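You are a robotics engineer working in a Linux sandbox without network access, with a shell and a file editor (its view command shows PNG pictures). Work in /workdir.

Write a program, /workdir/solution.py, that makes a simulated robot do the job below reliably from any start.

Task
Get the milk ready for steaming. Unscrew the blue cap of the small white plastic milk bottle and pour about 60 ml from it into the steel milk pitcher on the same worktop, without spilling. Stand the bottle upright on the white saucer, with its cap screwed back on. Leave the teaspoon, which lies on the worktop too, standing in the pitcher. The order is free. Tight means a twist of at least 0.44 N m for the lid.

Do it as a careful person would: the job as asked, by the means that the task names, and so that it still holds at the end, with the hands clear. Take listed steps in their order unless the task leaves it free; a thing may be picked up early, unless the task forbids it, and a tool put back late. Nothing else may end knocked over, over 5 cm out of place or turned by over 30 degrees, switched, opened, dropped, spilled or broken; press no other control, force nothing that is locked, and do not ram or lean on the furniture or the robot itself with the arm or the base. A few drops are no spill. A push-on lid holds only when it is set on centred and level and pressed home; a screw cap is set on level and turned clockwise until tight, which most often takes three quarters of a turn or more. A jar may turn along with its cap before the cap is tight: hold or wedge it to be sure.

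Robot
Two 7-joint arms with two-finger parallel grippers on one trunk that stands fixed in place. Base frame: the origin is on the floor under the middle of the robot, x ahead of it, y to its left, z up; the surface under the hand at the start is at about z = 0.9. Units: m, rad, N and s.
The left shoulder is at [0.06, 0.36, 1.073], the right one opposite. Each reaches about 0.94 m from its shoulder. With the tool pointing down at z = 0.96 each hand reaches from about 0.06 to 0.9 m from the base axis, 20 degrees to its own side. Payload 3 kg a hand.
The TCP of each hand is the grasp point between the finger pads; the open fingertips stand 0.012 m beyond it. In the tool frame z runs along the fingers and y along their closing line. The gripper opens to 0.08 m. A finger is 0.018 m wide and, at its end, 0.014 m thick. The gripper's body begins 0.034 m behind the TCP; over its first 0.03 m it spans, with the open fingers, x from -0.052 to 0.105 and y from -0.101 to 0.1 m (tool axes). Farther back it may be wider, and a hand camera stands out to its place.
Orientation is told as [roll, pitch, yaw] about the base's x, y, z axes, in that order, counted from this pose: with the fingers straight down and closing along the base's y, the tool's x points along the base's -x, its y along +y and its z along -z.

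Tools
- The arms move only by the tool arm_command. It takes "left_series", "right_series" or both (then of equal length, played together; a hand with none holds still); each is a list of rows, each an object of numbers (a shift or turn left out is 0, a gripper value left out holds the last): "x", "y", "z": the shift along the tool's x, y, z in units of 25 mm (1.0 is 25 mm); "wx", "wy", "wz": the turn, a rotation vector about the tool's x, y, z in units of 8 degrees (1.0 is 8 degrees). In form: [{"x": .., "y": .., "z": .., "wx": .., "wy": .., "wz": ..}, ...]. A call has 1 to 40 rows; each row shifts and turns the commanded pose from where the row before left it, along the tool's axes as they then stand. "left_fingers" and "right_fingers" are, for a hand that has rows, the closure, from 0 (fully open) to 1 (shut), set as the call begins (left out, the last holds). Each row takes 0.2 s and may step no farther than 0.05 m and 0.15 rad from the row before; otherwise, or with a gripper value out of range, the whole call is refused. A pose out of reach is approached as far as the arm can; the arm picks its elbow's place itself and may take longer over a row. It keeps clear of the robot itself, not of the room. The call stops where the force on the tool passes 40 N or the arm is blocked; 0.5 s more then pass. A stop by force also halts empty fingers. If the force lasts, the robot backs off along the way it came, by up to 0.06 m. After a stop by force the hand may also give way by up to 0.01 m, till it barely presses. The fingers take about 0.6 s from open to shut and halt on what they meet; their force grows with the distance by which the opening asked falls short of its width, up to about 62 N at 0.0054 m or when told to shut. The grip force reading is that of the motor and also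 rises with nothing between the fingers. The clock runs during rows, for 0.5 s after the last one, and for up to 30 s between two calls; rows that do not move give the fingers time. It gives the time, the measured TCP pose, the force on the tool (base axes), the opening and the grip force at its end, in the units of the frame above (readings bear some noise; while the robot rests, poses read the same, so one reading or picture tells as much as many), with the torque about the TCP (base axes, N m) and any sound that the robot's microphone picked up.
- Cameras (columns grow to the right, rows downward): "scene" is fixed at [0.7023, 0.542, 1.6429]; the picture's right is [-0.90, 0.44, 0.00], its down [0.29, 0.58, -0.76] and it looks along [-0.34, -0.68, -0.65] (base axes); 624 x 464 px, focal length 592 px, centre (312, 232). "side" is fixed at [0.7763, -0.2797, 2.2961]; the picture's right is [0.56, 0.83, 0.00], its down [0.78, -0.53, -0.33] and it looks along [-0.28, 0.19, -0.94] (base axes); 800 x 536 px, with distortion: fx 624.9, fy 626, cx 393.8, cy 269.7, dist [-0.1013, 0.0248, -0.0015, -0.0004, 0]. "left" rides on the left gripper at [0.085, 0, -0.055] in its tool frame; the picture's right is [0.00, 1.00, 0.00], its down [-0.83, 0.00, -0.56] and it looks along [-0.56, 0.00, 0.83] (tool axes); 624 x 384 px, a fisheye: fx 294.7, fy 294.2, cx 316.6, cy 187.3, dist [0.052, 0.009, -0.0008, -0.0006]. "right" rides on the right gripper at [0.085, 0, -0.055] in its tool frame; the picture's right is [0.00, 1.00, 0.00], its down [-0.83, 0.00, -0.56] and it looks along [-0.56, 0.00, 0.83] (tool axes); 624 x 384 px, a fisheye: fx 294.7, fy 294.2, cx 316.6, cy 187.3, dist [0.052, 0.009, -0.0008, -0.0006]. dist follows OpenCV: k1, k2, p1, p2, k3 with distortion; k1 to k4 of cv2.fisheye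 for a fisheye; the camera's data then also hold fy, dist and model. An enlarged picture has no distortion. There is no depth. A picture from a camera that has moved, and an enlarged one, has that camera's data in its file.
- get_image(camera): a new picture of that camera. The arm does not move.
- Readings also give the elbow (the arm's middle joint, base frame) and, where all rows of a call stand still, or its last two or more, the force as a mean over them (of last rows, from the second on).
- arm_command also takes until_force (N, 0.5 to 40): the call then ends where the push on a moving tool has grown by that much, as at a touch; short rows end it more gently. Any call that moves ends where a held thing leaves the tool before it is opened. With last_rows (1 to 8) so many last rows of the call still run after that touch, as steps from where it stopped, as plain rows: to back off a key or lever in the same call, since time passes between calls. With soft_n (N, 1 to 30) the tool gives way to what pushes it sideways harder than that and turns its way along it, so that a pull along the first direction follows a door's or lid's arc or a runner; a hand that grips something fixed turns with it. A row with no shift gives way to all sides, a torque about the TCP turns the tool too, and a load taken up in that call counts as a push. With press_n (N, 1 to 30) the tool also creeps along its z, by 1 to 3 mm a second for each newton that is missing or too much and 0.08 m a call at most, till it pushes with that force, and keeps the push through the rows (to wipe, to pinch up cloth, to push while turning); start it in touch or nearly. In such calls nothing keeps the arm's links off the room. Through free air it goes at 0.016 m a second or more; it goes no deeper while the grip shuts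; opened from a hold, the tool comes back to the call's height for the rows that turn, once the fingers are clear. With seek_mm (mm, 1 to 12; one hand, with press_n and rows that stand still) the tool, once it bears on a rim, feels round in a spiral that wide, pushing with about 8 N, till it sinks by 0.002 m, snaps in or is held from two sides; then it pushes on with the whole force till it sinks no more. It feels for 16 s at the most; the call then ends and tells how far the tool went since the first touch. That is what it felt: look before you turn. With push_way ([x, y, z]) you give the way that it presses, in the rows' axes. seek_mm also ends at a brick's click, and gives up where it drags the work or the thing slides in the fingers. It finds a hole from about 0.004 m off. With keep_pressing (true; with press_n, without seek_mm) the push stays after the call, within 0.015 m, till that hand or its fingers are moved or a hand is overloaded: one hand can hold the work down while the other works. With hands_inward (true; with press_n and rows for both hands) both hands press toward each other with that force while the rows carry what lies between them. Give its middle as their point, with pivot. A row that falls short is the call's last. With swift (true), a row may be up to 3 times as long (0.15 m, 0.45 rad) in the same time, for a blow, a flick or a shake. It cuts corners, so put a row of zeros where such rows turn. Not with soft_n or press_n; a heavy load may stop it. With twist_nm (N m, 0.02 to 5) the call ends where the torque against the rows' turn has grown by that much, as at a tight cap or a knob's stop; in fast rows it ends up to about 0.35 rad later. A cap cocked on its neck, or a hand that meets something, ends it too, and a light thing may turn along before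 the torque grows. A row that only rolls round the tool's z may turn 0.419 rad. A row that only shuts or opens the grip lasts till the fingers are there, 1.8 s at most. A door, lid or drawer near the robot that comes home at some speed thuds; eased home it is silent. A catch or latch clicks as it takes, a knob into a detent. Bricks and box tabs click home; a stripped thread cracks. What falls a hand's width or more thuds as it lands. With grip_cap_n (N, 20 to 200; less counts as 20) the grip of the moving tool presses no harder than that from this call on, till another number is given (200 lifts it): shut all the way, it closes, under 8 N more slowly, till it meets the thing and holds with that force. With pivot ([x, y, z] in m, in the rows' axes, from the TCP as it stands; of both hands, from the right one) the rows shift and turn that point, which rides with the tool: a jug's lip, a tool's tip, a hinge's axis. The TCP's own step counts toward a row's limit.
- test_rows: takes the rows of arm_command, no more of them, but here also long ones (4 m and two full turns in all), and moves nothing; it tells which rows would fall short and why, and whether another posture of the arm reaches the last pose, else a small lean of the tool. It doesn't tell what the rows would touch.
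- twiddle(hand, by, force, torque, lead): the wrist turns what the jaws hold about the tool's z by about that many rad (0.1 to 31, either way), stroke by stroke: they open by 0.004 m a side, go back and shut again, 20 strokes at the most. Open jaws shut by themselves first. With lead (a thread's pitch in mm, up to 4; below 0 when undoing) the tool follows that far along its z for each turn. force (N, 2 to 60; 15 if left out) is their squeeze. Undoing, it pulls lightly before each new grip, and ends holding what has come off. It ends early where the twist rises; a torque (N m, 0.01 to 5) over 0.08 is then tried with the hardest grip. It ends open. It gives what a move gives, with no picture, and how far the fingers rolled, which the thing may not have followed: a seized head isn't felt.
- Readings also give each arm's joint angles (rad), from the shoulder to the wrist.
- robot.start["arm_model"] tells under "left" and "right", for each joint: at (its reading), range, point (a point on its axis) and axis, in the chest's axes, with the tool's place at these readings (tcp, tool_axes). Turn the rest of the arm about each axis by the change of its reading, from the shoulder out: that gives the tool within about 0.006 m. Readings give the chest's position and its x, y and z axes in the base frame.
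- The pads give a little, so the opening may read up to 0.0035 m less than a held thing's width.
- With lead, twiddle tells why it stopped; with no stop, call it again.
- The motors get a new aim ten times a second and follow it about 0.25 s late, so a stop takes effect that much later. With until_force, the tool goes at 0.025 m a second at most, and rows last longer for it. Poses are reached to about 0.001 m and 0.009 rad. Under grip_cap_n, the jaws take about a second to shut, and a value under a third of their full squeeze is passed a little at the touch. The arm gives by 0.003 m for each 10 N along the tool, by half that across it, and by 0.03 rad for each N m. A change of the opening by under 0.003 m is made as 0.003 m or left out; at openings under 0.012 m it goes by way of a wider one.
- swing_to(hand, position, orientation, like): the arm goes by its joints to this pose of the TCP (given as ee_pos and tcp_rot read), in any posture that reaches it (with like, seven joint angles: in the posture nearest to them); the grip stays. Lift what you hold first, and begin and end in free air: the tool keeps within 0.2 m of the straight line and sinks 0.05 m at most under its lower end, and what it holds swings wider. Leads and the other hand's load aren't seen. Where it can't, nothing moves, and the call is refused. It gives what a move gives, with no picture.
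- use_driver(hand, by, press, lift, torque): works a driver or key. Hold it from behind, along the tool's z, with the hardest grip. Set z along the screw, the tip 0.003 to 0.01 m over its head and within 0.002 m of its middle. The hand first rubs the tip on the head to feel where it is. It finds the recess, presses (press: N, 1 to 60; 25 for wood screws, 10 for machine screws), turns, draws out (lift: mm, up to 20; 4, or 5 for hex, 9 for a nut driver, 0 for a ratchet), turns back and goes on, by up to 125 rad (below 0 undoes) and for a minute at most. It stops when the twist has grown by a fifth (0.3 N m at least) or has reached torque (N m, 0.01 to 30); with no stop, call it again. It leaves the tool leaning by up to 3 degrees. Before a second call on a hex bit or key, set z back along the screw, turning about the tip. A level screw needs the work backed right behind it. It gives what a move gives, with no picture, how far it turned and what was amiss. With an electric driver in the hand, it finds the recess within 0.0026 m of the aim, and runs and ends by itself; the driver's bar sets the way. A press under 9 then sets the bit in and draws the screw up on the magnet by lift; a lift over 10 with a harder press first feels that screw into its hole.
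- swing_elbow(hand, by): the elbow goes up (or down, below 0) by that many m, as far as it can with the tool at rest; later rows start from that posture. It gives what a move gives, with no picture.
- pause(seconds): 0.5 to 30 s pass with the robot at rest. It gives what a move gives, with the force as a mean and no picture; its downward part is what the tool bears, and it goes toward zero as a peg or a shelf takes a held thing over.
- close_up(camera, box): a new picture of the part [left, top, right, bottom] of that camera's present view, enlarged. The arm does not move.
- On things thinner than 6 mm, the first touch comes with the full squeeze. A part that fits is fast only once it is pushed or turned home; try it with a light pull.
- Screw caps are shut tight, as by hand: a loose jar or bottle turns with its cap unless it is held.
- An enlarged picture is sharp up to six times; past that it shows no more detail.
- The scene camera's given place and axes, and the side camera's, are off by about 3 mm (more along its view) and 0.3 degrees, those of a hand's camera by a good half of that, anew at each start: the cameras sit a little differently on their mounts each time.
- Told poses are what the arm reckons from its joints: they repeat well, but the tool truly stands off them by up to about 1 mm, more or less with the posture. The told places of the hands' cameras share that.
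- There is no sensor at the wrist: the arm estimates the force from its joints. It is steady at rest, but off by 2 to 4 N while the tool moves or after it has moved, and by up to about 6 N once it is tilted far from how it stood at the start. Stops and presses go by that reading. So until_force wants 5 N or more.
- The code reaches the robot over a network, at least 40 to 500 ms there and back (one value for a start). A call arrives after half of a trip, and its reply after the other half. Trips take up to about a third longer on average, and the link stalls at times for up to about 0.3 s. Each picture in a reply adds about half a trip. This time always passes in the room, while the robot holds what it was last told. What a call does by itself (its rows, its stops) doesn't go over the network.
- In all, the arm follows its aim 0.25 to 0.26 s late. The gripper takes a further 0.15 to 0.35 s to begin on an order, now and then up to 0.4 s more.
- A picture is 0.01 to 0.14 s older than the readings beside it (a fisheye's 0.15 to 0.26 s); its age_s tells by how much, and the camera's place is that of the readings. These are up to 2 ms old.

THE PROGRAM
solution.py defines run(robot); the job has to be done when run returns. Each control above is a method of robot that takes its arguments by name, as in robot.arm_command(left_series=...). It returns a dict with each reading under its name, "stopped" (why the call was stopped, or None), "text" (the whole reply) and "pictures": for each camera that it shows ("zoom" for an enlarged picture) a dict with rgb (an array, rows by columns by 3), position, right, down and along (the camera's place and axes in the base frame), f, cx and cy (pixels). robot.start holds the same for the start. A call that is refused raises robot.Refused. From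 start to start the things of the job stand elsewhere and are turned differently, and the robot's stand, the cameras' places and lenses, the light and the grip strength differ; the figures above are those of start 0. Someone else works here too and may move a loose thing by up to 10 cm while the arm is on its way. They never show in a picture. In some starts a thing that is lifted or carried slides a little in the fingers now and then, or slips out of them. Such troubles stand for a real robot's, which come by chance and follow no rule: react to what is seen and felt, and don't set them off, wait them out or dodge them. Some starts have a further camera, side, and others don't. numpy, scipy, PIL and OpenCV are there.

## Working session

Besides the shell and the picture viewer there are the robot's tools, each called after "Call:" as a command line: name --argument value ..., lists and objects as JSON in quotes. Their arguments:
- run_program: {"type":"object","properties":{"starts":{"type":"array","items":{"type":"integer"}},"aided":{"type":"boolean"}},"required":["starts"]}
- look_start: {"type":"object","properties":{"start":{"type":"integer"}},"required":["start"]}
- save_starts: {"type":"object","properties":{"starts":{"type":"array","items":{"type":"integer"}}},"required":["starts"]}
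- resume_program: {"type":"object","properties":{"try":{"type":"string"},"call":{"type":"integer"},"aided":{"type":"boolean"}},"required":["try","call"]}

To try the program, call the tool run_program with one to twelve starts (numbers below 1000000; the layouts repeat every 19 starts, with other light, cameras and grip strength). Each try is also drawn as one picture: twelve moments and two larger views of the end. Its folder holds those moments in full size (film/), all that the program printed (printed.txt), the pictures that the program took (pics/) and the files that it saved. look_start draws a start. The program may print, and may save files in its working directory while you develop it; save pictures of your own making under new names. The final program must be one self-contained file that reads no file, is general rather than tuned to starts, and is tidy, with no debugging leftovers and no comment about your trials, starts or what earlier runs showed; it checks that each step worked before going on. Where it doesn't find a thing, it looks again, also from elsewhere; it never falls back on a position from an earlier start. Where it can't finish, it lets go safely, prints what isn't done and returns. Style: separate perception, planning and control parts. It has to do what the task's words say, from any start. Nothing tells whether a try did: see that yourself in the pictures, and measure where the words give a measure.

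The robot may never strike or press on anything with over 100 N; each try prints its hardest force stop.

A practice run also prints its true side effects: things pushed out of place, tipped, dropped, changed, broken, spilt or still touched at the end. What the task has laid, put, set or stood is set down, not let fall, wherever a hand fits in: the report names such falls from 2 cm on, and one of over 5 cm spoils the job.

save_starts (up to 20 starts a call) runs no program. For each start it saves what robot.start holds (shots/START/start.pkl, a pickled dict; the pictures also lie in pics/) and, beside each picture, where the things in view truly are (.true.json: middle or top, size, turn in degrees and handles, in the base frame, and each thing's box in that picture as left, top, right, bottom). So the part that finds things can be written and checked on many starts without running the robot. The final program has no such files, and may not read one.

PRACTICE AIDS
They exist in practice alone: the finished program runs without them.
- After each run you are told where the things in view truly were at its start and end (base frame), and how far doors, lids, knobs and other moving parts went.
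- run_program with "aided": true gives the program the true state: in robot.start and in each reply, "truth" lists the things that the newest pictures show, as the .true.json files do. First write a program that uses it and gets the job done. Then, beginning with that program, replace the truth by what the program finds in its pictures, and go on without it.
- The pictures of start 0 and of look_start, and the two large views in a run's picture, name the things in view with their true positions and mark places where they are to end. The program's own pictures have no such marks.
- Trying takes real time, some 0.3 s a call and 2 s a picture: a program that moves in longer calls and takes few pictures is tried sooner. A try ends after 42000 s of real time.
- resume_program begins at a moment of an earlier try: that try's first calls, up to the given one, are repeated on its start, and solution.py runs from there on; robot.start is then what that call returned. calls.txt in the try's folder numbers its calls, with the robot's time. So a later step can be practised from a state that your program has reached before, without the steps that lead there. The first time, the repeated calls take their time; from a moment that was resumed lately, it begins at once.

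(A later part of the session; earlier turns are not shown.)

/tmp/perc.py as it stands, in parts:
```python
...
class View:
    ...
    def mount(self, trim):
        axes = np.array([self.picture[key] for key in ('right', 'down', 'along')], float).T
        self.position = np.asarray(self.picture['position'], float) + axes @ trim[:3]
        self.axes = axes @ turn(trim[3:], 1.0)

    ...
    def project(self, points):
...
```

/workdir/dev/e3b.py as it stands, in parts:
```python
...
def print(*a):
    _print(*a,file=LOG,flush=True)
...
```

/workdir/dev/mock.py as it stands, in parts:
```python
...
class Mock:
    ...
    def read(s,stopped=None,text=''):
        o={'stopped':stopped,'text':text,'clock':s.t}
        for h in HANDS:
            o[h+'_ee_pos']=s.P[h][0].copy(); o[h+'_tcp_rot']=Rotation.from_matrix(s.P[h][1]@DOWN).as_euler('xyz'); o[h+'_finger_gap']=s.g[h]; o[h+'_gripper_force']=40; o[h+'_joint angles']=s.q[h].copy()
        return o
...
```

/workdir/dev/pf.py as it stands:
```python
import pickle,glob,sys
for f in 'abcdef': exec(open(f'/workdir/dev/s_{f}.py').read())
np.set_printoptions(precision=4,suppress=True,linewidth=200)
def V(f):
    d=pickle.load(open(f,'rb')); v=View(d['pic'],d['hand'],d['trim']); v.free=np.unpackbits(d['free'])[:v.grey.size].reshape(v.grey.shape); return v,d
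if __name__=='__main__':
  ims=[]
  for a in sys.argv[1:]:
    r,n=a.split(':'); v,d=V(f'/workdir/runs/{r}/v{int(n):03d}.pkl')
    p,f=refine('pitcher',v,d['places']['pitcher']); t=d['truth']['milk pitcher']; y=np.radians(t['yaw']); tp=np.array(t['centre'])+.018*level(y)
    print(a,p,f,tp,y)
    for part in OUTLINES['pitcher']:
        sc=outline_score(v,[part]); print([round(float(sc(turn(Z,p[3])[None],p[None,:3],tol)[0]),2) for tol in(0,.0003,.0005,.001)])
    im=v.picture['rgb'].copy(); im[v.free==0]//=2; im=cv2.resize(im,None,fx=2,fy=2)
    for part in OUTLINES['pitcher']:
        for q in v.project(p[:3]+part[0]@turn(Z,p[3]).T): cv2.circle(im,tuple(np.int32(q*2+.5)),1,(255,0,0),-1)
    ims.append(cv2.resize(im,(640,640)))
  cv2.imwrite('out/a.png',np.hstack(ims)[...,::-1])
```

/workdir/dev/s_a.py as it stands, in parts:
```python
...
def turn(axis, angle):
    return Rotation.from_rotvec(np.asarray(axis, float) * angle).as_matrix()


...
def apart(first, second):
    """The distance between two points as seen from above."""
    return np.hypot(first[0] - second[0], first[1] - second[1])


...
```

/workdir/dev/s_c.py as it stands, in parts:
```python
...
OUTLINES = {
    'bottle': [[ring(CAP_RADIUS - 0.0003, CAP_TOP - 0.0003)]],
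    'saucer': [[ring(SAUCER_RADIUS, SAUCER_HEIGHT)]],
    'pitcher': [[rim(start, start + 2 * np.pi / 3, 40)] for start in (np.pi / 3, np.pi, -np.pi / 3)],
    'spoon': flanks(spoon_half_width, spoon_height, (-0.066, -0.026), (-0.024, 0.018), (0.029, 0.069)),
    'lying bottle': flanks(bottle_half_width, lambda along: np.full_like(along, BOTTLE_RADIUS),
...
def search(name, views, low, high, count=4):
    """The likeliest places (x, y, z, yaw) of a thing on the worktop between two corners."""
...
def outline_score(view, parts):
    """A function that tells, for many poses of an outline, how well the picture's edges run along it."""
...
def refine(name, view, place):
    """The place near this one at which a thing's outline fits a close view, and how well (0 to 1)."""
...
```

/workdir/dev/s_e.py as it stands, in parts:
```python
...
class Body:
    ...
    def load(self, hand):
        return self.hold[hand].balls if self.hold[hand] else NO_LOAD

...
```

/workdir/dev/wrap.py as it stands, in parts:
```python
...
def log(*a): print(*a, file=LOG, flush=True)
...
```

```bash
cd /workdir/dev; cat mock.py; echo ------; cat moved.py; echo -----; head -40 far3.py
```

```text
# kinematic dry run of the whole job: python3 mock.py layout [slip spec]
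import pickle,sys,glob,traceback,time,os
for f in 'abcdef': exec(open(f'/workdir/dev/s_{f}.py').read())
import warnings; warnings.simplefilter('ignore')
np.set_printoptions(precision=3,suppress=True,linewidth=200)
ROOMS={}
for f in sorted(glob.glob('/workdir/runs/*/room.pkl')):
    if f.split('/')[3][:3] in('008','009','014','016'): ROOMS[int(f.split('start')[1].split('/')[0])%19]=f
def where(): return [x.name for x in traceback.extract_stack() if x.name in vars(Job)]
class Mock:
    class Refused(Exception): pass
    def __init__(s,R,verbose=False,slips=(),seed=0):
        s.start=R['start']; s.arms={h:Arm(s.start,h) for h in HANDS}; s.q={h:np.array(s.start[h+'_joint angles']) for h in HANDS}
        s.P={h:(np.array(s.start[h+'_ee_pos']),Rotation.from_euler('xyz',s.start[h+'_tcp_rot']).as_matrix()@DOWN) for h in HANDS}
        s.g=dict.fromkeys(HANDS,.08); s.t=0; s.true=dict(R['places']); s.R=R; s.worst={}; s.v=verbose; s.slips=list(slips); s.rng=np.random.default_rng(seed); s.carried={}; s.expo={}
    def read(s,stopped=None,text=''):
        o={'stopped':stopped,'text':text,'clock':s.t}
        for h in HANDS:
            o[h+'_ee_pos']=s.P[h][0].copy(); o[h+'_tcp_rot']=Rotation.from_matrix(s.P[h][1]@DOWN).as_euler('xyz'); o[h+'_finger_gap']=s.g[h]; o[h+'_gripper_force']=40; o[h+'_joint angles']=s.q[h].copy()
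        return o
    def step(s,P,r):
        g=lambda *k:np.array([r.get(x,0) for x in k]); return P[0]+P[1]@g('x','y','z')*.025,P[1]@turn(g('wx','wy','wz'),np.radians(8))
    def note(s,k,v):
        w='/'.join(where()[-3:])
        if v<s.worst.get(k,(9,))[0]: s.worst[k]=(round(float(v),3),w)
    def check(s,h):
        b=s.job.body; w=where()
        if 'survey' in w: return
        B={}
        for k in HANDS:
            p=pose_of(*s.P[k],0); B[k]=(balls_at(p,np.vstack([HAND_BALLS,finger_balls(s.g[k])])),balls_at(p,b.load(k)),s.arms[k].forearm(s.q[k]))
        room=Room({k:v for k,v in s.job.places.items() if k not in s.job.in_doubt or k=='pitcher'},s.R['bare'],s.R['open'])
        if w[-1] in('go','travel','hand_back','hand_over','raise_fallen_bottle') and not(w[-1]=='raise_fallen_bottle' and not b.hold[h]):
            s.note('things',room.clearance(np.vstack(B[h]),['saucer']+['spoon']*bool(b.holds(h)!='bottle')))
        s.note('arm-things',room.clearance(B[h][2]))
        s.note('crowd',-room.crowding(np.vstack(B[h])))
        s.note('table',(np.vstack([B[h][0][:-8],B[h][2]])@[0,0,1,-1]).min()-TABLE)
        o=other(h); s.note('forearm',min(least_gap(B[h][2],np.vstack(B[o])),least_gap(B[o][2],np.vstack(B[h]))))
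        if not set(w)&{'hand_over','hand_back','grip_top','screw_cap_on','unscrew'} or w[-1]=='travel' and 'grip_top' not in w and b.holds('left')!='bottle': s.note('hands',least_gap(np.vstack(B[h][:2]),np.vstack(B[o][:2])))
        a=s.arms[h]; s.note('joint',min((s.q[h]-a.low).min(),(a.high-s.q[h]).min())); s.note('sag',-a.elbow_sag(s.q[h]))
    def arm_command(s,**k):
        hs=[h for h in HANDS if h+'_series' in k]; b=s.job.body
        for h in hs:
            if h+'_fingers' in k: s.g[h]=.08*(1-k[h+'_fingers'])
            assert 1<=len(k[h+'_series'])<=40
        C={h:s.P[h] for h in hs}
        for i in range(len(k[hs[0]+'_series'])):
            s.t+=.2
            for h in hs:
                r=k[h+'_series'][i]; n=s.step(C[h],r); d=np.linalg.norm(n[0]-C[h][0])
                if d>.05 or np.linalg.norm([r.get(x,0) for x in('wx','wy','wz')])*np.radians(8)>.15: raise s.Refused('step')
                C[h]=n; q=s.arms[h].inverse(pose_of(*n,0),s.q[h])
                if q is not None: s.q[h]=q; s.P[h]=n
                else: s.note('unreach',-1)
                s.check(h); name=b.holds(h)
                if name in('bottle','spoon','cap') and not (name=='bottle' and b.hold[other(h)]):
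                    s.carried[name]=s.carried.get(name,0)+d; hgt=n[0][2]-RESTING.get(name,.9135)
                    e=s.expo.setdefault(name,[0,0]); e[int(hgt>.05)]+=d
                    if s.slips and s.slips[0][0]==name and s.carried[name]>s.slips[0][1]:
                        _,_,as_=s.slips.pop(0); s.g[h]=0; o=b.hold[h].place(pose_of(*n,0))[1]
                        s.true.pop(name,None); room=Room(dict(s.true),0,0)
                        for k_ in range(999):
                            p=np.r_[o[:2]+s.rng.normal(0,(.005 if as_=='bottle' else .04)+k_*.001,2),TABLE,s.rng.uniform(-3,3)*(as_ in('spoon','lying bottle'))]
                            if room.clearance(np.array([[c[0],c[1],TABLE,c[2]] for c in cylinders_of(as_,p)]))>0 and s.R['bare'][WORKTOP.cells(p)]>.04: break
                        s.true[as_]=p; print('  SLIP',as_,p,'gap',round(room.clearance(np.array([[c[0],c[1],TABLE,c[2]] for c in cylinders_of(as_,p)])),3),'from',round(hgt,2))
                        return s.read('the held thing left the tool')
        s.t+=1.0
        if s.v>1: print(f'   {s.t:.0f}','/'.join(where()[-2:]),*[(h[0],pose_of(*s.P[h],b.heading[h])) for h in hs])
        return s.read()
    def test_rows(s,**k):
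        h=[h for h in HANDS if h+'_series' in k][0]; P=s.P[h]; q=s.q[h]; ps=[pose_of(*P,0)]
        if len(k[h+'_series'])>40: raise s.Refused('long')
        for r in k[h+'_series']: P=s.step(P,r); ps.append(pose_of(*P,ps[-1][3]))
        return {'text':'' if s.arms[h].trace(q,densely(ps)) else 'would fall short'}
    def twiddle(s,hand,by,**k):
        s.t+=20; s.g[hand]=.041; o=s.read(text='come off' if by<0 else 'rose to the torque'); o['fingers rolled']=6; return o
    def pause(s,seconds): s.t+=seconds; return s.read()
    def swing_elbow(s,hand,by): s.note('swing',-by); return s.read()
def patch(M):
    def survey(self):
        M.job=self; self.body.move_both(SURVEY[0])
        for st in SURVEY[1:]: self.body.move_both(st)
        self.places.update(M.true); self.planner.room=Room(self.places,M.R['bare'],M.R['open'])
    def spot(self,name,hand,near):
        M.t+=3
        if name in M.true and apart(M.true[name],near)<.14: self.places[name]=M.true[name]; self.in_doubt.discard(name); return True
        return False
    def touch(self,hand,goal,force,stride=.002):
        w=where()[-1]; st=self.pose(hand); L=np.linalg.norm((goal-st)[:3])
        short={'put_down':.012,'lift_spoon':.005,'screw_cap_on':.008 if force<7 else .014,'stand_spoon':.012*(force<6)}.get(w,0)
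        self.play({hand:list(np.linspace(st,st+(goal-st)*(1-short/L),steps_between(st,goal,stride,.05)+1)[1:])}); return bool(short)
    def take(self,hand,hold):
        M.g[hand]=.006 if hold.name=='spoon' else np.mean(GRIPS[hold.name][:2]); self.body.call('pause',seconds=3); self.body.hold[hand]=hold; M.true.pop(hold.name,None); M.true.pop('lying bottle',None)
    def put_down(self,option):
        n=self.body.holds(option.hand); _pd(self,option); M.true[n]=self.places[n]
    def gauge(self,wide):
        self.body.call('pause',seconds=1); t=np.degrees(np.arccos(self.body.hold['right'].place(self.body.pose('right'))[0][2,2]))
        M.ml=max(getattr(M,'ml',0),(t-50)*3); self.in_doubt.discard('pitcher'); return M.ml
    Job.survey=survey; Job.spot=spot; Job.measure=lambda s,h,e:True; Body.touch=touch; Job.take=take; Job.put_down=put_down; Job.gauge=gauge
    Body.look=lambda s,h:0; Body.zoom=lambda *a:1
    globals().update(handle_contrast=lambda *a:1,cap_shows=lambda *a:'cap' not in M.true)
    def choose(self,*a,**k):
        t=time.time(); o=_ch(self,*a,**k); M.t+=time.time()-t; M.note('think',t-time.time())
        if o and where()[-2]!='go': M.note('cost',-o.cost+7*(where()[-2]=='pour'))
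        if M.v: print('  ','/'.join(where()[-3:-1]),o and (o.hand,round(o.cost,1),o.poses[-1] if where()[-2]!='go' else [p[:3] for p in o.poses]),round(time.time()-t,1))
        return o
    Job.choose=choose
_pd,_ch=Job.put_down,Job.choose
def dry(k,v=0,slips=(),seed=0):
    R=pickle.load(open(ROOMS[k],'rb')); M=Mock(R,v,slips,seed); patch(M); run(M)
    print(k,f't={M.t:.0f}',{k:np.round(e,2).tolist() for k,e in M.expo.items()}); print('    ',{k:w for k,w in M.worst.items() if w[0]<{'arm-things':.05}.get(k,0)+dict(things=.012,crowd=-4,table=.004,forearm=.05,hands=-.007,joint=.12,sag=-9,swing=-9,think=-6,cost=-9).get(k,0)},flush=True)
if __name__=='__main__':
    for k in eval(sys.argv[1]): dry(k,int(sys.argv[2]) if len(sys.argv)>2 else 0,eval(sys.argv[3]) if len(sys.argv)>3 else (),k)
------
import glob,re,sys,numpy as np
for f in sorted(sum([glob.glob(f'/workdir/runs/{p}/log.txt') for p in sys.argv[1:]],[])):
    last={};call='';hands={};ev=[]
    for l in open(f):
        if re.match(r'\d+ t=',l):
            call=' '.join(l.split()[:3])
            for h,p in re.findall(r'\| ([lr]) \[([^\]]*)\]',l): hands[h]=np.array(eval(p))
        m=re.match(r'\s+T (.*) \[(.*)\] (\S+) (\S+)',l)
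        if m and m[1]!='lid':
            p=np.array(eval(m[2]));n=m[1]
            if n in last and np.hypot(*(p-last[n][0])[:2])>0.012 and abs(p[2]-last[n][0][2])<0.004 and p[2]<0.99 and min(np.linalg.norm(h-p) for h in hands.values())>0.09:
                ev.append(f'{n} {last[n][0][:2]}->{p[:2]} yaw {last[n][1]}->{m[3]} @{call} hand {min(np.linalg.norm(h-p) for h in hands.values()):.2f}')
            last[n]=(p,m[3])
    if ev: print(f.split('/')[3],*ev,sep='\n    ')
-----
from pf import *
exec(open('mock.py').read().split('def where')[0].split("np.set_printoptions")[1].split('\n',1)[1])
for k in eval(sys.argv[1]):
    R=pickle.load(open(ROOMS[k],'rb')); P=Planner(R['start']); pl=dict(R['places']); P.room=Room(pl,R['bare'],R['open']); s0=pl['spoon'].copy()
    pl['bottle']=np.r_[pl['saucer'][:2],TABLE+.008,0]
    state={}
    for h in HANDS:
        a=P.arms[h]; q=np.array(R['start'][h+'_joint angles']); p0=pose_at(R['start'][h+'_ee_pos'])
        for p in densely([p0,PARK[h]]): q=a.inverse(p,q)
        state[h]=(PARK[h],q)
    av={h:NO_LOAD for h in HANDS}
    for dy in -20,20:
        row=[]
        for a in np.radians(np.arange(-120,121,30)):
            pl['spoon']=s0+np.r_[.09*level(a),np.radians(dy)]; r='-'
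            for kind in 'stand','carry','reach':
                o=P.rank(P.spoon_grasps(pl['spoon'],kind),state,av,1)
                if o and (kind!='stand' or o[0].cost<12): r='%s%.0f'%(kind[0],o[0].cost); break
            row.append('%s(%.2f)'%(r,apart(pl['spoon'],P.arms['left'].shoulder)))
        print(k,dy,*row,flush=True)
```

```bash
cd /workdir/runs; grep -n "TROUBLE\|refine spoon\|lift_spoon/take\|put_down\|choose" 023_start31007/log.txt | sed -n '/refine spoon/,$p' | cut -c1-200 | head -70
```

```text
214:   refine spoon [0.5291 0.194  0.9    0.6069] 0.56
219:   refine spoon [ 0.5352  0.191   0.9    -2.4483] 0.06
221:   refine spoon [ 0.532   0.1503  0.9    -2.4195] 0.26
223:   refine spoon [0.583  0.1746 0.9    0.5756] 0.12
225:   refine spoon [0.5093 0.1164 0.9    1.2217] 0.21
227:   choose ('left', array([ 0.5291,  0.194 ,  1.2   , -0.34  ,  0.    ,  0.    ]), 0.1, 1) 0.4 s
231:   refine spoon [ 0.5341  0.193   0.9    -2.4315] 0.05
233:   refine spoon [0.5261 0.1436 0.9    0.5436] 0.45
234:   choose ('left', array([ 0.5007,  0.1282,  0.9158, -2.598 ,  0.    ,  0.4887]), 5.88, 3) 0.6 s
238:   refine spoon [0.5235 0.1408 0.9    0.5316] 0.46
243:   refine spoon [0.5231 0.1404 0.9    0.5284] 0.39
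247:193 t=370.3 lift_spoon/take arm_command {left: 9, left_fingers: 1.0, grip_cap_n: 60} | l [0.4975, 0.1254, 0.9161] [0.002, 0.489, -2.611] F[1.1, 0.5, 0.9] g0.0061 50.7 el[0.15, 0.31, 1.38] 
249:   choose ('left', array([ 0.3864,  0.0461,  1.0043,  0.6514, -0.    , -0.925 ]), 0.63, 3) 1.1 s
250:   choose ('left', array([ 0.4019,  0.058 ,  1.1278,  0.6514, -0.    , -0.925 ]), 10.86, 4) 2.3 s
253:   TROUBLE the left hand did not get where it was sent (stopped in row 8 (left hand): the held thing left the tool; the commanded pose is now the measured one)
258:   choose ('left', array([ 0.583 ,  0.1765,  1.2   , -0.3373,  0.    ,  0.    ]), 0.25, 1) 0.4 s
262:   refine spoon [0.5856 0.1835 0.9    3.1264] 0.05
264:   refine spoon [0.5007 0.0881 0.9    1.1569] 0.4
266:   choose None 0.0 s
267:   choose ('left', array([0.5025, 0.0921, 0.9149, 1.1569, 0.    , 0.2618]), 0.75, 3) 2.4 s
268:   choose ('left', array([0.5025, 0.0921, 0.9149, 1.1569, 0.    , 0.2618]), 0.75, 3) 2.6 s
272:   refine spoon [0.4992 0.0862 0.9    1.1537] 0.45
277:   refine spoon [0.4991 0.0876 0.9    1.1649] 0.44
281:219 t=421.9 lift_spoon/take arm_command {left: 9, left_fingers: 1.0, grip_cap_n: 60} | l [0.5014, 0.0913, 0.915] [0.0, 0.258, 1.168] F[1.7, 1.4, -0.8] g0.0047 51.3 el[0.18, 0.32, 1.37] 
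284:   TROUBLE the left hand did not get where it was sent (stopped in row 5 (left hand): the held thing left the tool; the commanded pose is now the measured one)
288:   choose ('left', array([ 0.5274,  0.152 ,  1.2   , -0.4185,  0.    ,  0.    ]), 0.01, 1) 0.4 s
292:   refine spoon [ 0.5201  0.1549  0.9    -0.052 ] 0.05
294:   refine spoon [0.501  0.0838 0.9    1.1617] 0.4
296:   choose None 0.0 s
297:   choose ('left', array([0.5028, 0.0879, 0.9149, 1.1617, 0.    , 0.2618]), 0.87, 3) 2.2 s
298:   choose ('left', array([0.5028, 0.0879, 0.9149, 1.1617, 0.    , 0.2618]), 0.87, 3) 1.9 s
302:   refine spoon [0.4994 0.0818 0.9    1.1369] 0.44
307:   refine spoon [0.5001 0.0837 0.9    1.1417] 0.48
311:241 t=465.9 lift_spoon/take arm_command {left: 9, left_fingers: 1.0, grip_cap_n: 60} | l [0.5024, 0.0875, 0.9144] [-0.007, 0.263, 1.14] F[0.2, -0.3, 1.2] g0.0045 50.5 el[0.19, 0.32, 1.37] 
313:   choose ('left', array([ 0.5835, -0.0427,  0.9149, -0.6557,  0.    ,  0.2618]), 0.75, 3) 3.2 s
314:   choose ('left', array([ 0.5835, -0.0427,  0.9499, -0.6557,  0.    ,  0.2618]), 0.8, 2) 1.3 s
316:246 t=477.5 put_aside/put_down arm_command {left: 4} | l [0.5839, -0.0426, 0.9226] [0.0, 0.262, -0.655] F[1.1, -1.4, 0.0] g0.0045 51.4 el[0.31, 0.26, 1.26] 
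317:247 t=479.7 put_aside/put_down arm_command {until_force: 7.0, left: 10} | l [0.584, -0.0428, 0.9145] [0.0, 0.262, -0.655] F[2.8, -0.9, 0.2] g0.0045 50.8 el[0.31, 0.26, 1.25] | STOP stopped in row 
319:248 t=481.6 put_aside/put_down arm_command {left: 5, left_fingers: 0.719, grip_cap_n: 200} | l [0.584, -0.0427, 0.9145] [0.0, 0.262, -0.655] F[2.7, -0.7, 0.4] g0.0225 0.1 el[0.31, 0.26, 1.25] 
320:249 t=483.1 put_aside/put_down arm_command {left: 4} | l [0.5838, -0.0423, 0.9494] [0.0, 0.26, -0.655] F[1.6, -0.5, -0.3] g0.0225 0.2 el[0.3, 0.26, 1.27] 
322:   choose ('right', array([ 0.5565, -0.0219,  0.9158,  2.4859,  0.    ,  0.4887]), 1.19, 3) 1.3 s
323:   choose ('right', array([ 0.5565, -0.0219,  0.9158,  2.4859,  0.    ,  0.4887]), 1.19, 3) 1.1 s
327:   refine spoon [ 0.5792 -0.0336  0.9    -0.5789] 0.39
332:   refine spoon [ 0.579  -0.0336  0.9    -0.5741] 0.38
334:   refine spoon [ 0.579  -0.0334  0.9    -0.5741] 0.39
338:263 t=515.0 lift_spoon/take arm_command {right: 9, right_fingers: 1.0, grip_cap_n: 60} | r [0.5541, -0.017, 0.9162] [-0.005, 0.488, 2.559] F[-0.5, 1.2, -1.0] g0.0061 51.2 el[0.22, -0.27, 1.34] 
340:   choose ('right', array([ 0.3909,  0.0429,  1.0043,  1.2388, -0.    , -0.925 ]), 0.31, 3) 1.0 s
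341:   choose ('right', array([ 0.3973,  0.0613,  1.1278,  1.2388, -0.    , -0.925 ]), 9.75, 4) 1.1 s
344:   TROUBLE the right hand did not get where it was sent (stopped in row 4 (right hand): the held thing left the tool; the commanded pose is now the measured one)
349:   choose ('right', array([ 0.6326, -0.0718,  1.2   ,  0.4665,  0.    ,  0.    ]), 0.0, 1) 0.5 s
353:   refine spoon [ 0.6308 -0.0778  0.9    -0.0648] 0.05
355:   refine spoon [ 0.569  -0.0331  0.9    -0.8359] 0.46
357:   choose ('right', array([ 0.5491, -0.0111,  0.9158,  2.3057,  0.    ,  0.4887]), 1.45, 3) 1.2 s
358:   choose ('right', array([ 0.5491, -0.0111,  0.9158,  2.3057,  0.    ,  0.4887]), 1.45, 3) 1.0 s
362:   refine spoon [ 0.567  -0.0355  0.9    -0.8327] 0.49
367:   refine spoon [ 0.5656 -0.0345  0.9    -0.8095] 0.44
371:289 t=568.8 lift_spoon/take arm_command {right: 9, right_fingers: 1.0, grip_cap_n: 60} | r [0.5454, -0.0139, 0.916] [0.0, 0.492, 2.332] F[1.0, -0.3, -0.5] g0.0061 51.2 el[0.22, -0.26, 1.34] 
373:   choose ('right', array([ 0.3909,  0.0429,  1.0043,  1.2388, -0.    , -0.925 ]), 0.31, 3) 1.0 s
374:   choose ('right', array([ 0.3973,  0.0613,  1.1278,  1.2388, -0.    , -0.925 ]), 9.81, 4) 1.1 s
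377:   choose ('left', array([ 0.5407,  0.0804,  1.2558, -2.95  ,  0.    , -0.2793]), 5.68, 1) 0.8 s
389:   choose ('right', array([0.3929, 0.0518, 1.2   , 0.8913, 0.    , 0.    ]), 0.0, 1) 0.3 s
```

```bash
cd /workdir/runs; python3 - <<'EOF'
import glob,re,collections
for d in sorted(glob.glob('02[013]_*')):
    o=collections.defaultdict(list)
    for l in open(d+'/log.txt'):
        m=re.match(r'   refine (.*) \[(.*)\] (\S+)',l)
        if m: o[m[1]].append(float(m[3]))
        m=re.match(r'   held (\w+) .* fit (\S+)',l)
        if m: o['h'+m[1]].append(float(m[2]))
    th={'bottle': 0.45, 'lying bottle': 0.34, 'pitcher': 0.4, 'saucer': 0.4, 'spoon': 0.375, 'cap': 0.4}
    s=''
    for k in 'bottle','pitcher','saucer','spoon','hbottle','hbody','hcap':
        v=o[k]; t=th.get(k,.4); a=[x for x in v if x>t]; r=[x for x in v if x<=t]
        s+=f" {k[:5]} {min(a or [0]):.2f}-{max(a or [0]):.2f}" + (f"/{max(r):.2f}" if r else '     ')
    print(d[4:].ljust(11),s)
EOF
grep -n "close_up" 023_start31007/log.txt | sed -n '/^32[0-9]\|^33[0-9]/p' | cut -c1-80
```

```text
start100     bottl 0.65-0.88      pitch 0.54-0.77      sauce 0.67-0.73      spoon 0.67-0.67      hbott 0.52-0.63      hbody 0.65-0.66      hcap 0.64-0.65     
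start101     bottl 0.55-0.81      pitch 0.65-0.75      sauce 0.69-0.80      spoon 0.45-0.59      hbott 0.50-0.58      hbody 0.66-0.67      hcap 0.62-0.63     
start102     bottl 0.60-0.89      pitch 0.64-0.81      sauce 0.76-0.84      spoon 0.38-0.60/0.13 hbott 0.46-0.62      hbody 0.65-0.67      hcap 0.64-0.64     
start103     bottl 0.64-0.90/0.24 pitch 0.48-0.72      sauce 0.77-0.84      spoon 0.46-0.68      hbott 0.44-0.60      hbody 0.61-0.62      hcap 0.58-0.60     
start104     bottl 0.78-0.91      pitch 0.55-0.72      sauce 0.79-0.83      spoon 0.61-0.61      hbott 0.50-0.60      hbody 0.57-0.58      hcap 0.62-0.62     
start105     bottl 0.69-0.83      pitch 0.67-0.71      sauce 0.71-0.78      spoon 0.68-0.70      hbott 0.47-0.57      hbody 0.61-0.62      hcap 0.63-0.64     
start106     bottl 0.56-0.85      pitch 0.57-0.82      sauce 0.73-0.79      spoon 0.54-0.56      hbott 0.49-0.63      hbody 0.68-0.71      hcap 0.66-0.67     
start107     bottl 0.53-0.83      pitch 0.53-0.65      sauce 0.69-0.79      spoon 0.58-0.64      hbott 0.49-0.56      hbody 0.60-0.62      hcap 0.60-0.61     
start108     bottl 0.72-0.84      pitch 0.45-0.75      sauce 0.77-0.83      spoon 0.61-0.69      hbott 0.52-0.61      hbody 0.61-0.64      hcap 0.63-0.65     
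start109     bottl 0.46-0.79/0.24 pitch 0.57-0.81      sauce 0.73-0.77      spoon 0.44-0.60      hbott 0.42-0.63      hbody 0.65-0.66      hcap 0.69-0.69     
start110     bottl 0.51-0.91      pitch 0.56-0.70      sauce 0.94-0.95      spoon 0.48-0.59      hbott 0.45-0.53      hbody 0.65-0.65      hcap 0.68-0.68     
start111     bottl 0.57-0.89      pitch 0.53-0.86      sauce 0.74-0.78      spoon 0.50-0.62      hbott 0.48-0.55/0.40 hbody 0.59-0.61      hcap 0.61-0.62     
start112     bottl 0.53-0.92/0.27 pitch 0.62-0.70      sauce 0.74-0.83      spoon 0.63-0.72      hbott 0.50-0.60      hbody 0.64-0.67      hcap 0.52-0.53     
start113     bottl 0.59-0.87/0.00 pitch 0.49-0.63      sauce 0.71-0.78      spoon 0.41-0.59/0.28 hbott 0.44-0.59      hbody 0.67-0.68      hcap 0.65-0.66     
start114     bottl 0.69-0.90      pitch 0.50-0.78      sauce 0.85-0.88      spoon 0.51-0.62      hbott 0.47-0.64      hbody 0.61-0.63      hcap 0.63-0.64     
start115     bottl 0.57-0.90/0.07 pitch 0.57-0.75      sauce 0.82-0.85      spoon 0.44-0.55      hbott 0.42-0.57      hbody 0.46-0.62      hcap 0.61-0.62     
start116     bottl 0.74-0.92      pitch 0.52-0.76      sauce 0.73-0.79      spoon 0.57-0.58      hbott 0.51-0.63      hbody 0.61-0.62      hcap 0.65-0.66     
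start117     bottl 0.60-0.79      pitch 0.51-0.75      sauce 0.66-0.72      spoon 0.38-0.60/0.07 hbott 0.49-0.61      hbody 0.59-0.61      hcap 0.49-0.49     
start118     bottl 0.65-0.91/0.00 pitch 0.45-0.67      sauce 0.85-0.86      spoon 0.57-0.65      hbott 0.47-0.60      hbody 0.59-0.61      hcap 0.57-0.63     
start2001    bottl 0.58-0.85      pitch 0.51-0.74      sauce 0.79-0.85      spoon 0.48-0.61      hbott 0.46-0.63      hbody 0.63-0.64      hcap 0.62-0.63     
start2002    bottl 0.53-0.82      pitch 0.41-0.86      sauce 0.65-0.73      spoon 0.60-0.62      hbott 0.48-0.59      hbody 0.65-0.66      hcap 0.62-0.63     
start2003    bottl 0.63-0.89      pitch 0.65-0.78      sauce 0.90-0.94      spoon 0.54-0.65      hbott 0.42-0.58      hbody 0.66-0.67      hcap 0.52-0.52     
start2004    bottl 0.66-0.93      pitch 0.44-0.73      sauce 0.75-0.80      spoon 0.59-0.60      hbott 0.44-0.62      hbody 0.64-0.65      hcap 0.65-0.66     
start2005    bottl 0.74-0.83      pitch 0.60-0.70      sauce 0.70-0.81      spoon 0.66-0.70      hbott 0.48-0.65      hbody 0.55-0.56      hcap 0.67-0.68     
start31007   bottl 0.56-0.85      pitch 0.49-0.66      sauce 0.81-0.86      spoon 0.38-0.56/0.26 hbott 0.45-0.58      hbody 0.62-0.64      hcap 0.67-0.68     
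start31008   bottl 0.62-0.86      pitch 0.47-0.70      sauce 0.93-0.95      spoon 0.46-0.58      hbott 0.47-0.61      hbody 0.60-0.62      hcap 0.56-0.57     
start31009   bottl 0.57-0.88      pitch 0.42-0.77/0.35 sauce 0.72-0.76      spoon 0.62-0.72      hbott 0.50-0.63      hbody 0.63-0.65      hcap 0.68-0.68     
start31010   bottl 0.73-0.93      pitch 0.42-0.70      sauce 0.89-0.94      spoon 0.39-0.49/0.08 hbott 0.49-0.58      hbody 0.64-0.64      hcap 0.64-0.64     
start31011   bottl 0.71-0.90/0.34 pitch 0.60-0.78      sauce 0.90-0.96      spoon 0.53-0.67/0.18 hbott 0.48-0.59      hbody 0.67-0.69      hcap 0.63-0.66     
start31012   bottl 0.57-0.86      pitch 0.46-0.71      sauce 0.74-0.84      spoon 0.56-0.69      hbott 0.42-0.61      hbody 0.60-0.62      hcap 0.65-0.69     
start31013   bottl 0.75-0.91      pitch 0.59-0.74      sauce 0.82-0.86      spoon 0.67-0.68      hbott 0.49-0.61      hbody 0.64-0.65      hcap 0.63-0.64     
start31014   bottl 0.60-0.87      pitch 0.48-0.73      sauce 0.90-0.95      spoon 0.45-0.61      hbott 0.48-0.65      hbody 0.64-0.65      hcap 0.65-0.66     
start31015   bottl 0.53-0.82      pitch 0.52-0.81      sauce 0.61-0.69      spoon 0.55-0.63      hbott 0.48-0.58      hbody 0.52-0.53      hcap 0.63-0.63     
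start31016   bottl 0.57-0.90      pitch 0.70-0.77      sauce 0.72-0.80      spoon 0.39-0.69/0.25 hbott 0.45-0.58      hbody 0.62-0.64      hcap 0.65-0.65     
start31017   bottl 0.68-0.89      pitch 0.52-0.73      sauce 0.77-0.82      spoon 0.59-0.60      hbott 0.48-0.62      hbody 0.65-0.67      hcap 0.63-0.63     
start31018   bottl 0.77-0.88      pitch 0.51-0.64      sauce 0.87-0.88      spoon 0.66-0.68      hbott 0.48-0.62      hbody 0.60-0.62      hcap 0.65-0.65     
326:255 t=499.6 still_there/spot close_up {camera: right, box: [200, 62, 428, 29
331:259 t=505.2 still_there/spot close_up {camera: right, box: [95, 0, 528, 384]
333:260 t=505.2 still_there/spot close_up {camera: right, box: [91, 0, 522, 384]
```

```bash
cd /workdir/dev; cat sv.py; cat pf.py; cd ../runs; for d in 023_start31007 023_start31010 023_start31016 021_start117 020_start102; do echo $d; grep -B1 "refine spoon" $d/log.txt | awk '/close_up/{n=$1} /refine/{printf "%s:%s ", n, $NF}'; echo; done; for d in 023_start31009 023_start31011 021_start112 020_start109 020_start103; do echo $d;  grep -B1 "refine bottle\|refine pitcher" $d/log.txt | awk '/close_up/{n=$1; w=$3} /refine/{if($NF<0.46 || p){print n, w, $0; p=($NF<0.46)}}'; done
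```

```text
# sv.py run_dir cols scale n n n ... -> out/a.png montage of saved views
import sys,pickle,numpy as np,cv2
def L(f): return pickle.load(open(f,'rb'))
cols,sc=int(sys.argv[1]),float(sys.argv[2]); ims=[]
for a in sys.argv[3:]:
    d,ns=a.split(':')
    for n in ns.split(','):
        v=L(f'/workdir/runs/{d}/v{int(n):03d}.pkl'); im=v['pic']['rgb'].copy()
        h=int(384*sc); im=cv2.resize(im,(int(im.shape[1]*h/im.shape[0]),h),interpolation=cv2.INTER_AREA)
        c=np.zeros((h,int(624*sc),3),np.uint8); c[:,:min(im.shape[1],c.shape[1])]=im[:,:c.shape[1]]
        cv2.putText(c,f"{d[-7:]}:{n}{v['hand'][0]}",(3,14),0,0.45,(255,0,0),1); ims.append(c)
while len(ims)%cols: ims.append(ims[0]*0)
cv2.imwrite('/workdir/dev/out/a.png',np.vstack([np.hstack(ims[i:i+cols]) for i in range(0,len(ims),cols)])[...,::-1])
import pickle,glob,sys
for f in 'abcdef': exec(open(f'/workdir/dev/s_{f}.py').read())
np.set_printoptions(precision=4,suppress=True,linewidth=200)
def V(f):
    d=pickle.load(open(f,'rb')); v=View(d['pic'],d['hand'],d['trim']); v.free=np.unpackbits(d['free'])[:v.grey.size].reshape(v.grey.shape); return v,d
if __name__=='__main__':
  ims=[]
  for a in sys.argv[1:]:
    r,n=a.split(':'); v,d=V(f'/workdir/runs/{r}/v{int(n):03d}.pkl')
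    p,f=refine('pitcher',v,d['places']['pitcher']); t=d['truth']['milk pitcher']; y=np.radians(t['yaw']); tp=np.array(t['centre'])+.018*level(y)
    print(a,p,f,tp,y)
    for part in OUTLINES['pitcher']:
        sc=outline_score(v,[part]); print([round(float(sc(turn(Z,p[3])[None],p[None,:3],tol)[0]),2) for tol in(0,.0003,.0005,.001)])
    im=v.picture['rgb'].copy(); im[v.free==0]//=2; im=cv2.resize(im,None,fx=2,fy=2)
    for part in OUTLINES['pitcher']:
        for q in v.project(p[:3]+part[0]@turn(Z,p[3]).T): cv2.circle(im,tuple(np.int32(q*2+.5)),1,(255,0,0),-1)
    ims.append(cv2.resize(im,(640,640)))
  cv2.imwrite('out/a.png',np.hstack(ims)[...,::-1])
023_start31007
169:0.56 173:0.06 174:0.26 175:0.12 176:0.21 181:0.05 182:0.45 186:0.46 190:0.39 205:0.05 206:0.4 212:0.45 216:0.44 227:0.05 228:0.4 234:0.44 238:0.48 255:0.39 259:0.38 260:0.39 275:0.05 276:0.46 282:0.49 286:0.44 
023_start31010
165:0.49 169:0.08 170:0.39 175:0.48 179:0.4 
023_start31016
164:0.58 168:0.69 186:0.54 190:0.09 191:0.25 192:0.13 197:0.05 198:0.53 202:0.42 206:0.45 220:0.18 221:0.57 225:0.53 229:0.39 
021_start117
151:0.53 155:0.6 169:0.07 170:0.48 176:0.53 180:0.06 181:0.38 186:0.54 190:0.47 
020_start102
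175:0.6 179:0.1 180:0.45 189:0.54 193:0.5 205:0.45 209:0.51 221:0.44 225:0.51 241:0.13 242:0.5 246:0.51 250:0.38 
023_start31009
189 still_there/spot    refine pitcher [0.3895 0.0139 0.9    0.24  ] 0.35
190 still_there/spot    refine pitcher [0.4493 0.0059 0.9    1.84  ] 0.23
191 still_there/spot    refine pitcher [0.3879 0.0133 0.9    0.2   ] 0.33
192 still_there/spot    refine pitcher [ 0.3547 -0.0354  0.9    -0.72  ] 0.14
200 find/spot    refine pitcher [0.3948 0.0145 0.9    0.24  ] 0.0
206 find/spot    refine pitcher [0.3944 0.0138 0.9    0.24  ] 0.52
218 find/spot    refine pitcher [0.3932 0.0142 0.9    0.24  ] 0.42
023_start31011
137 find/spot    refine bottle [ 0.5988 -0.1602  0.908   0.    ] 0.34
138 find/spot    refine bottle [ 0.6066 -0.1681  0.908   0.    ] 0.77
021_start112
132 still_there/spot    refine bottle [ 0.5047 -0.0736  0.9     0.    ] 0.27
133 still_there/spot    refine bottle [ 0.512  -0.0704  0.9     0.    ] 0.8
020_start109
129 still_there/spot    refine bottle [0.5848 0.0472 0.9    0.    ] 0.24
130 still_there/spot    refine bottle [0.5923 0.0554 0.9    0.    ] 0.72
020_start103
126 still_there/spot    refine bottle [0.6997 0.0416 0.9    0.    ] 0.24
127 still_there/spot    refine bottle [0.7112 0.046  0.9    0.    ] 0.75
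```

```bash
cd /workdir/dev; cat > ov.py <<'EOF'
# ov.py name run:n ... -> out/a.png with the fitted outline and the part scores
from pf import *
import re
name=sys.argv[1]; ims=[]
for a in sys.argv[2:]:
    r,n=a.split(':'); v,d=V(f'/workdir/runs/{r}/v{int(n):03d}.pkl')
    L=open(f'/workdir/runs/{r}/log.txt').read().split('\n'); i=[k for k,l in enumerate(L) if l.startswith(n+' t=')][0]
    p=np.array([float(x) for x in re.search(r'\[(.*)\]',L[i+1])[1].split()])
    print(a,p,L[i+1].split()[-1],[round(float(outline_score(v,[part])(turn(Z,p[3])[None],p[None,:3],0)[0]),2) for part in OUTLINES[name]])
    im=v.picture['rgb'].copy(); im[v.free==0]//=2; im=cv2.resize(im,None,fx=2,fy=2)
    for part in OUTLINES[name]:
        for line in part:
            for q in v.project(p[:3]+line@turn(Z,p[3]).T)[::3]: cv2.circle(im,tuple(np.int32(q*2+.5)),2,(255,0,0),-1)
    s=480/max(im.shape[:2]); im=cv2.resize(im,None,fx=s,fy=s,interpolation=cv2.INTER_AREA); c=np.zeros((480,480,3),np.uint8); c[:im.shape[0],:im.shape[1]]=im[:480,:480]; ims.append(c)
while len(ims)%3: ims.append(ims[0]*0)
cv2.imwrite('out/a.png',np.vstack([np.hstack(ims[i:i+3]) for i in range(0,len(ims),3)])[...,::-1])
EOF
python3 ov.py spoon 023_start31007:255 023_start31007:259 023_start31007:206 023_start31010:170 021_start117:181 023_start31016:229
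```

```text
023_start31007:255 [ 0.5792 -0.0336  0.9    -0.5789] 0.39 [0.51, 0.41, 0.36]
023_start31007:259 [ 0.579  -0.0336  0.9    -0.5741] 0.38 [0.56, 0.47, 0.31]
023_start31007:206 [0.5007 0.0881 0.9    1.1569] 0.4 [0.54, 0.51, 0.34]
023_start31010:170 [ 0.6608  0.1134  0.9    -1.8958] 0.39 [0.58, 0.52, 0.32]
021_start117:181 [ 0.6576 -0.0442  0.9     2.2337] 0.38 [0.4, 0.57, 0.33]
023_start31016:229 [ 0.5197  0.2134  0.9    -0.2186] 0.39 [0.53, 0.61, 0.3]
```

View /workdir/dev/out/a.png

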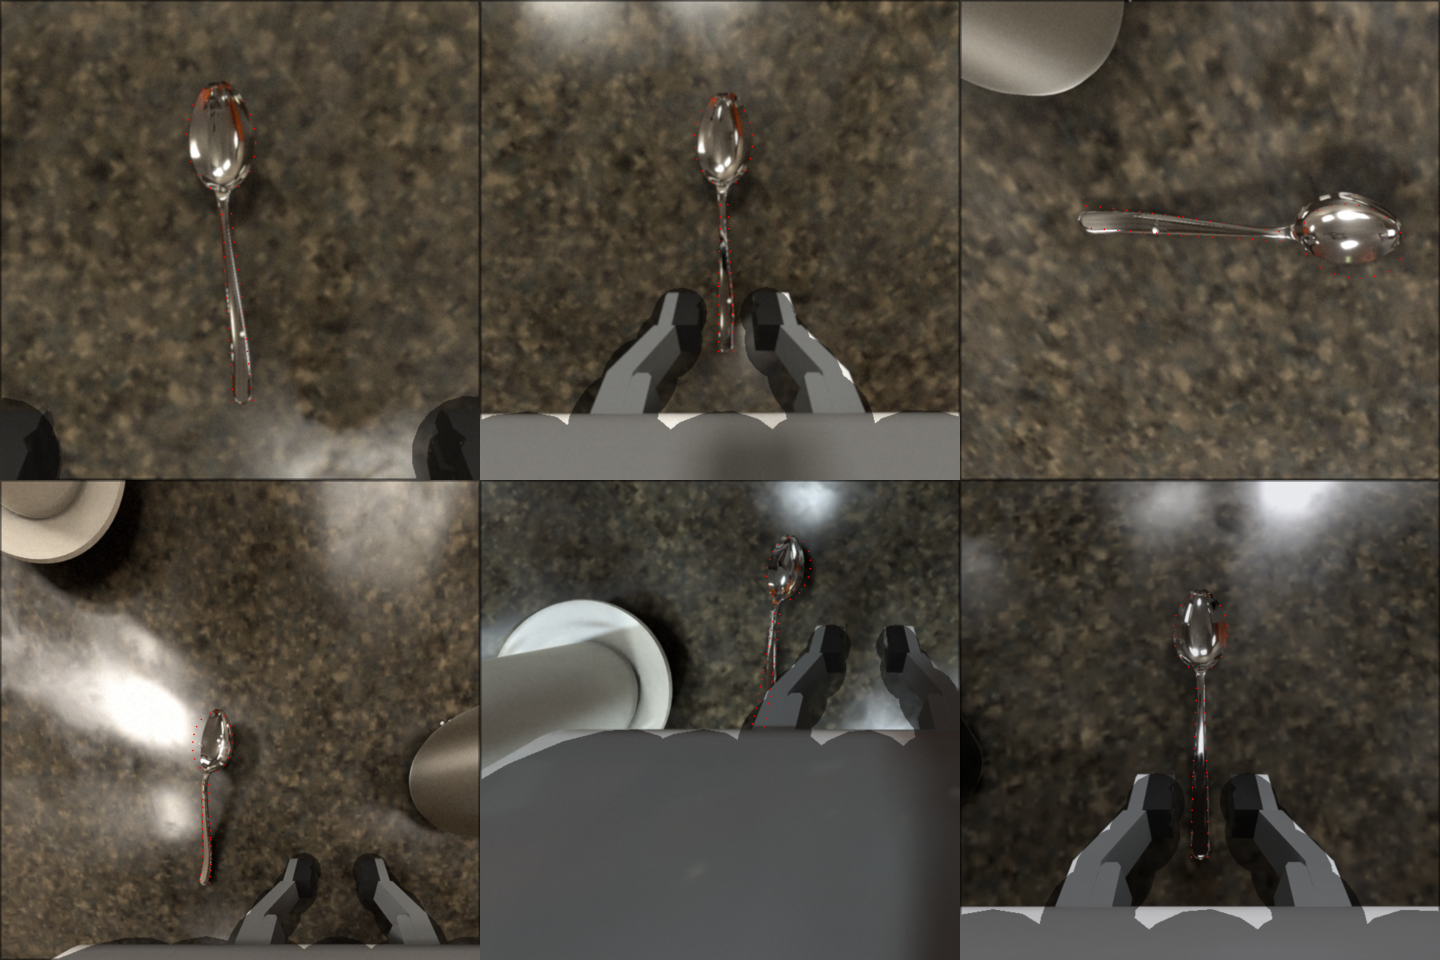

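```bash
cd /workdir/dev; cat > ff.py <<'EOF'
# false spoon fits: search + refine in close-up / wide views
from pf import *
import re
rng=np.random.default_rng(0); out=[]
for r in sorted(glob.glob('/workdir/runs/02[013]_*'))[int(sys.argv[1])::2]:
    R=pickle.load(open(r+'/room.pkl','rb')); sp=R['places']['spoon']; views=[]
    for f in sorted(glob.glob(r+'/v*.pkl')):
        v,d=V(f)
        if 'survey' not in d['where']: break
        v.mount(R['trim'][v.camera]); views.append(v)
    front,back=R['span']
    gs=search('spoon',views,(front,-0.45),(back-0.05,0.36),6); row=[]
    for g in gs:
        p,f=max((refine('spoon',v,g) for v in views),key=lambda x:x[1])
        near=[n for n,q in R['places'].items() if apart(q,p)<0.07]
        row.append(f"{f:.2f}{'*' if apart(p,sp)<0.01 else '('+near[0][:3]+')' if near else ''}")
    print(r.split('/')[-1],*row,flush=True)
EOF
(timeout 560 python3 ff.py 0 > out/ff0.txt 2>&1 &) ; timeout 560 python3 ff.py 1 > out/ff1.txt 2>&1; sleep 5; cat out/ff0.txt out/ff1.txt
```

```text
020_start100 0.48* 0.52 0.47 0.27 0.47 0.44
020_start102 0.49* 0.22(sau) 0.21(spo) 0.23(sau) 0.21(sau) 0.27(sau)
020_start104 0.49* 0.32 0.45 0.47 0.20(spo) 0.19(sau)
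020_start106 0.43* 0.44 0.47 0.17(sau) 0.27(sau) 0.51
020_start108 0.61* 0.42 0.42 0.43 0.45 0.42
020_start110 0.46* 0.51 0.23(spo) 0.37(bot) 0.31(bot) 0.20(spo)
021_start112 0.62* 0.17 0.53 0.44 0.33 0.23(spo)
021_start114 0.46* 0.39 0.38 0.36 0.44 0.41
021_start116 0.43* 0.44 0.53 0.22 0.20(pit) 0.25
021_start118 0.53* 0.42 0.42 0.38 0.38 0.39
021_start2002 0.51* 0.18 0.25(spo) 0.17(sau) 0.15 0.20(sau)
021_start2004 0.48* 0.52 0.46 0.15 0.20(spo) 0.20
023_start31007 0.50* 0.21 0.44 0.28(sau) 0.45 0.37(sau)
023_start31009 0.48* 0.46 0.47 0.22 0.21(spo) 0.26
023_start31011 0.48* 0.39 0.41 0.42 0.40 0.41
023_start31013 0.51* 0.51 0.54 0.48 0.52 0.30(spo)
023_start31015 0.48* 0.20(sau) 0.24(spo) 0.23(sau) 0.21(sau) 0.23(sau)
023_start31017 0.49* 0.16 0.49 0.50 0.23(spo) 0.20(sau)
020_start101 0.47* 0.36 0.39 0.38 0.41 0.38
020_start103 0.52* 0.52 0.55 0.14 0.22(sau) 0.30
020_start105 0.42* 0.48 0.46 0.33(pit) 0.17 0.41
020_start107 0.54* 0.52 0.48 0.46 0.21(sau) 0.46
020_start109 0.52* 0.50 0.31 0.48 0.41 0.20(spo)
020_start111 0.37* 0.12(spo) 0.22(sau) 0.17 0.15 0.37
021_start113 0.47* 0.46 0.47 0.29(sau) 0.25 0.37(sau)
021_start115 0.52* 0.49 0.52 0.12 0.28(sau) 0.49
021_start117 0.45* 0.38 0.39 0.36 0.36 0.38
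021_start2001 0.46* 0.43 0.42 0.41 0.42 0.32
021_start2003 0.58* 0.44 0.56 0.49 0.54 0.25(sau)
021_start2005 0.42* 0.19 0.45 0.51 0.31(pit) 0.12
023_start31008 0.50* 0.41 0.43 0.40 0.40 0.40
023_start31010 0.46* 0.16 0.44 0.55 0.49 0.50
023_start31012 0.51* 0.37 0.39 0.35 0.36 0.40
023_start31014 0.44* 0.44 0.44 0.47 0.42 0.31
023_start31016 0.56* 0.20 0.47 0.53 0.14(spo) 0.22(sau)
023_start31018 0.43* 0.46 0.23 0.26(spo) 0.23(spo) 0.08
```

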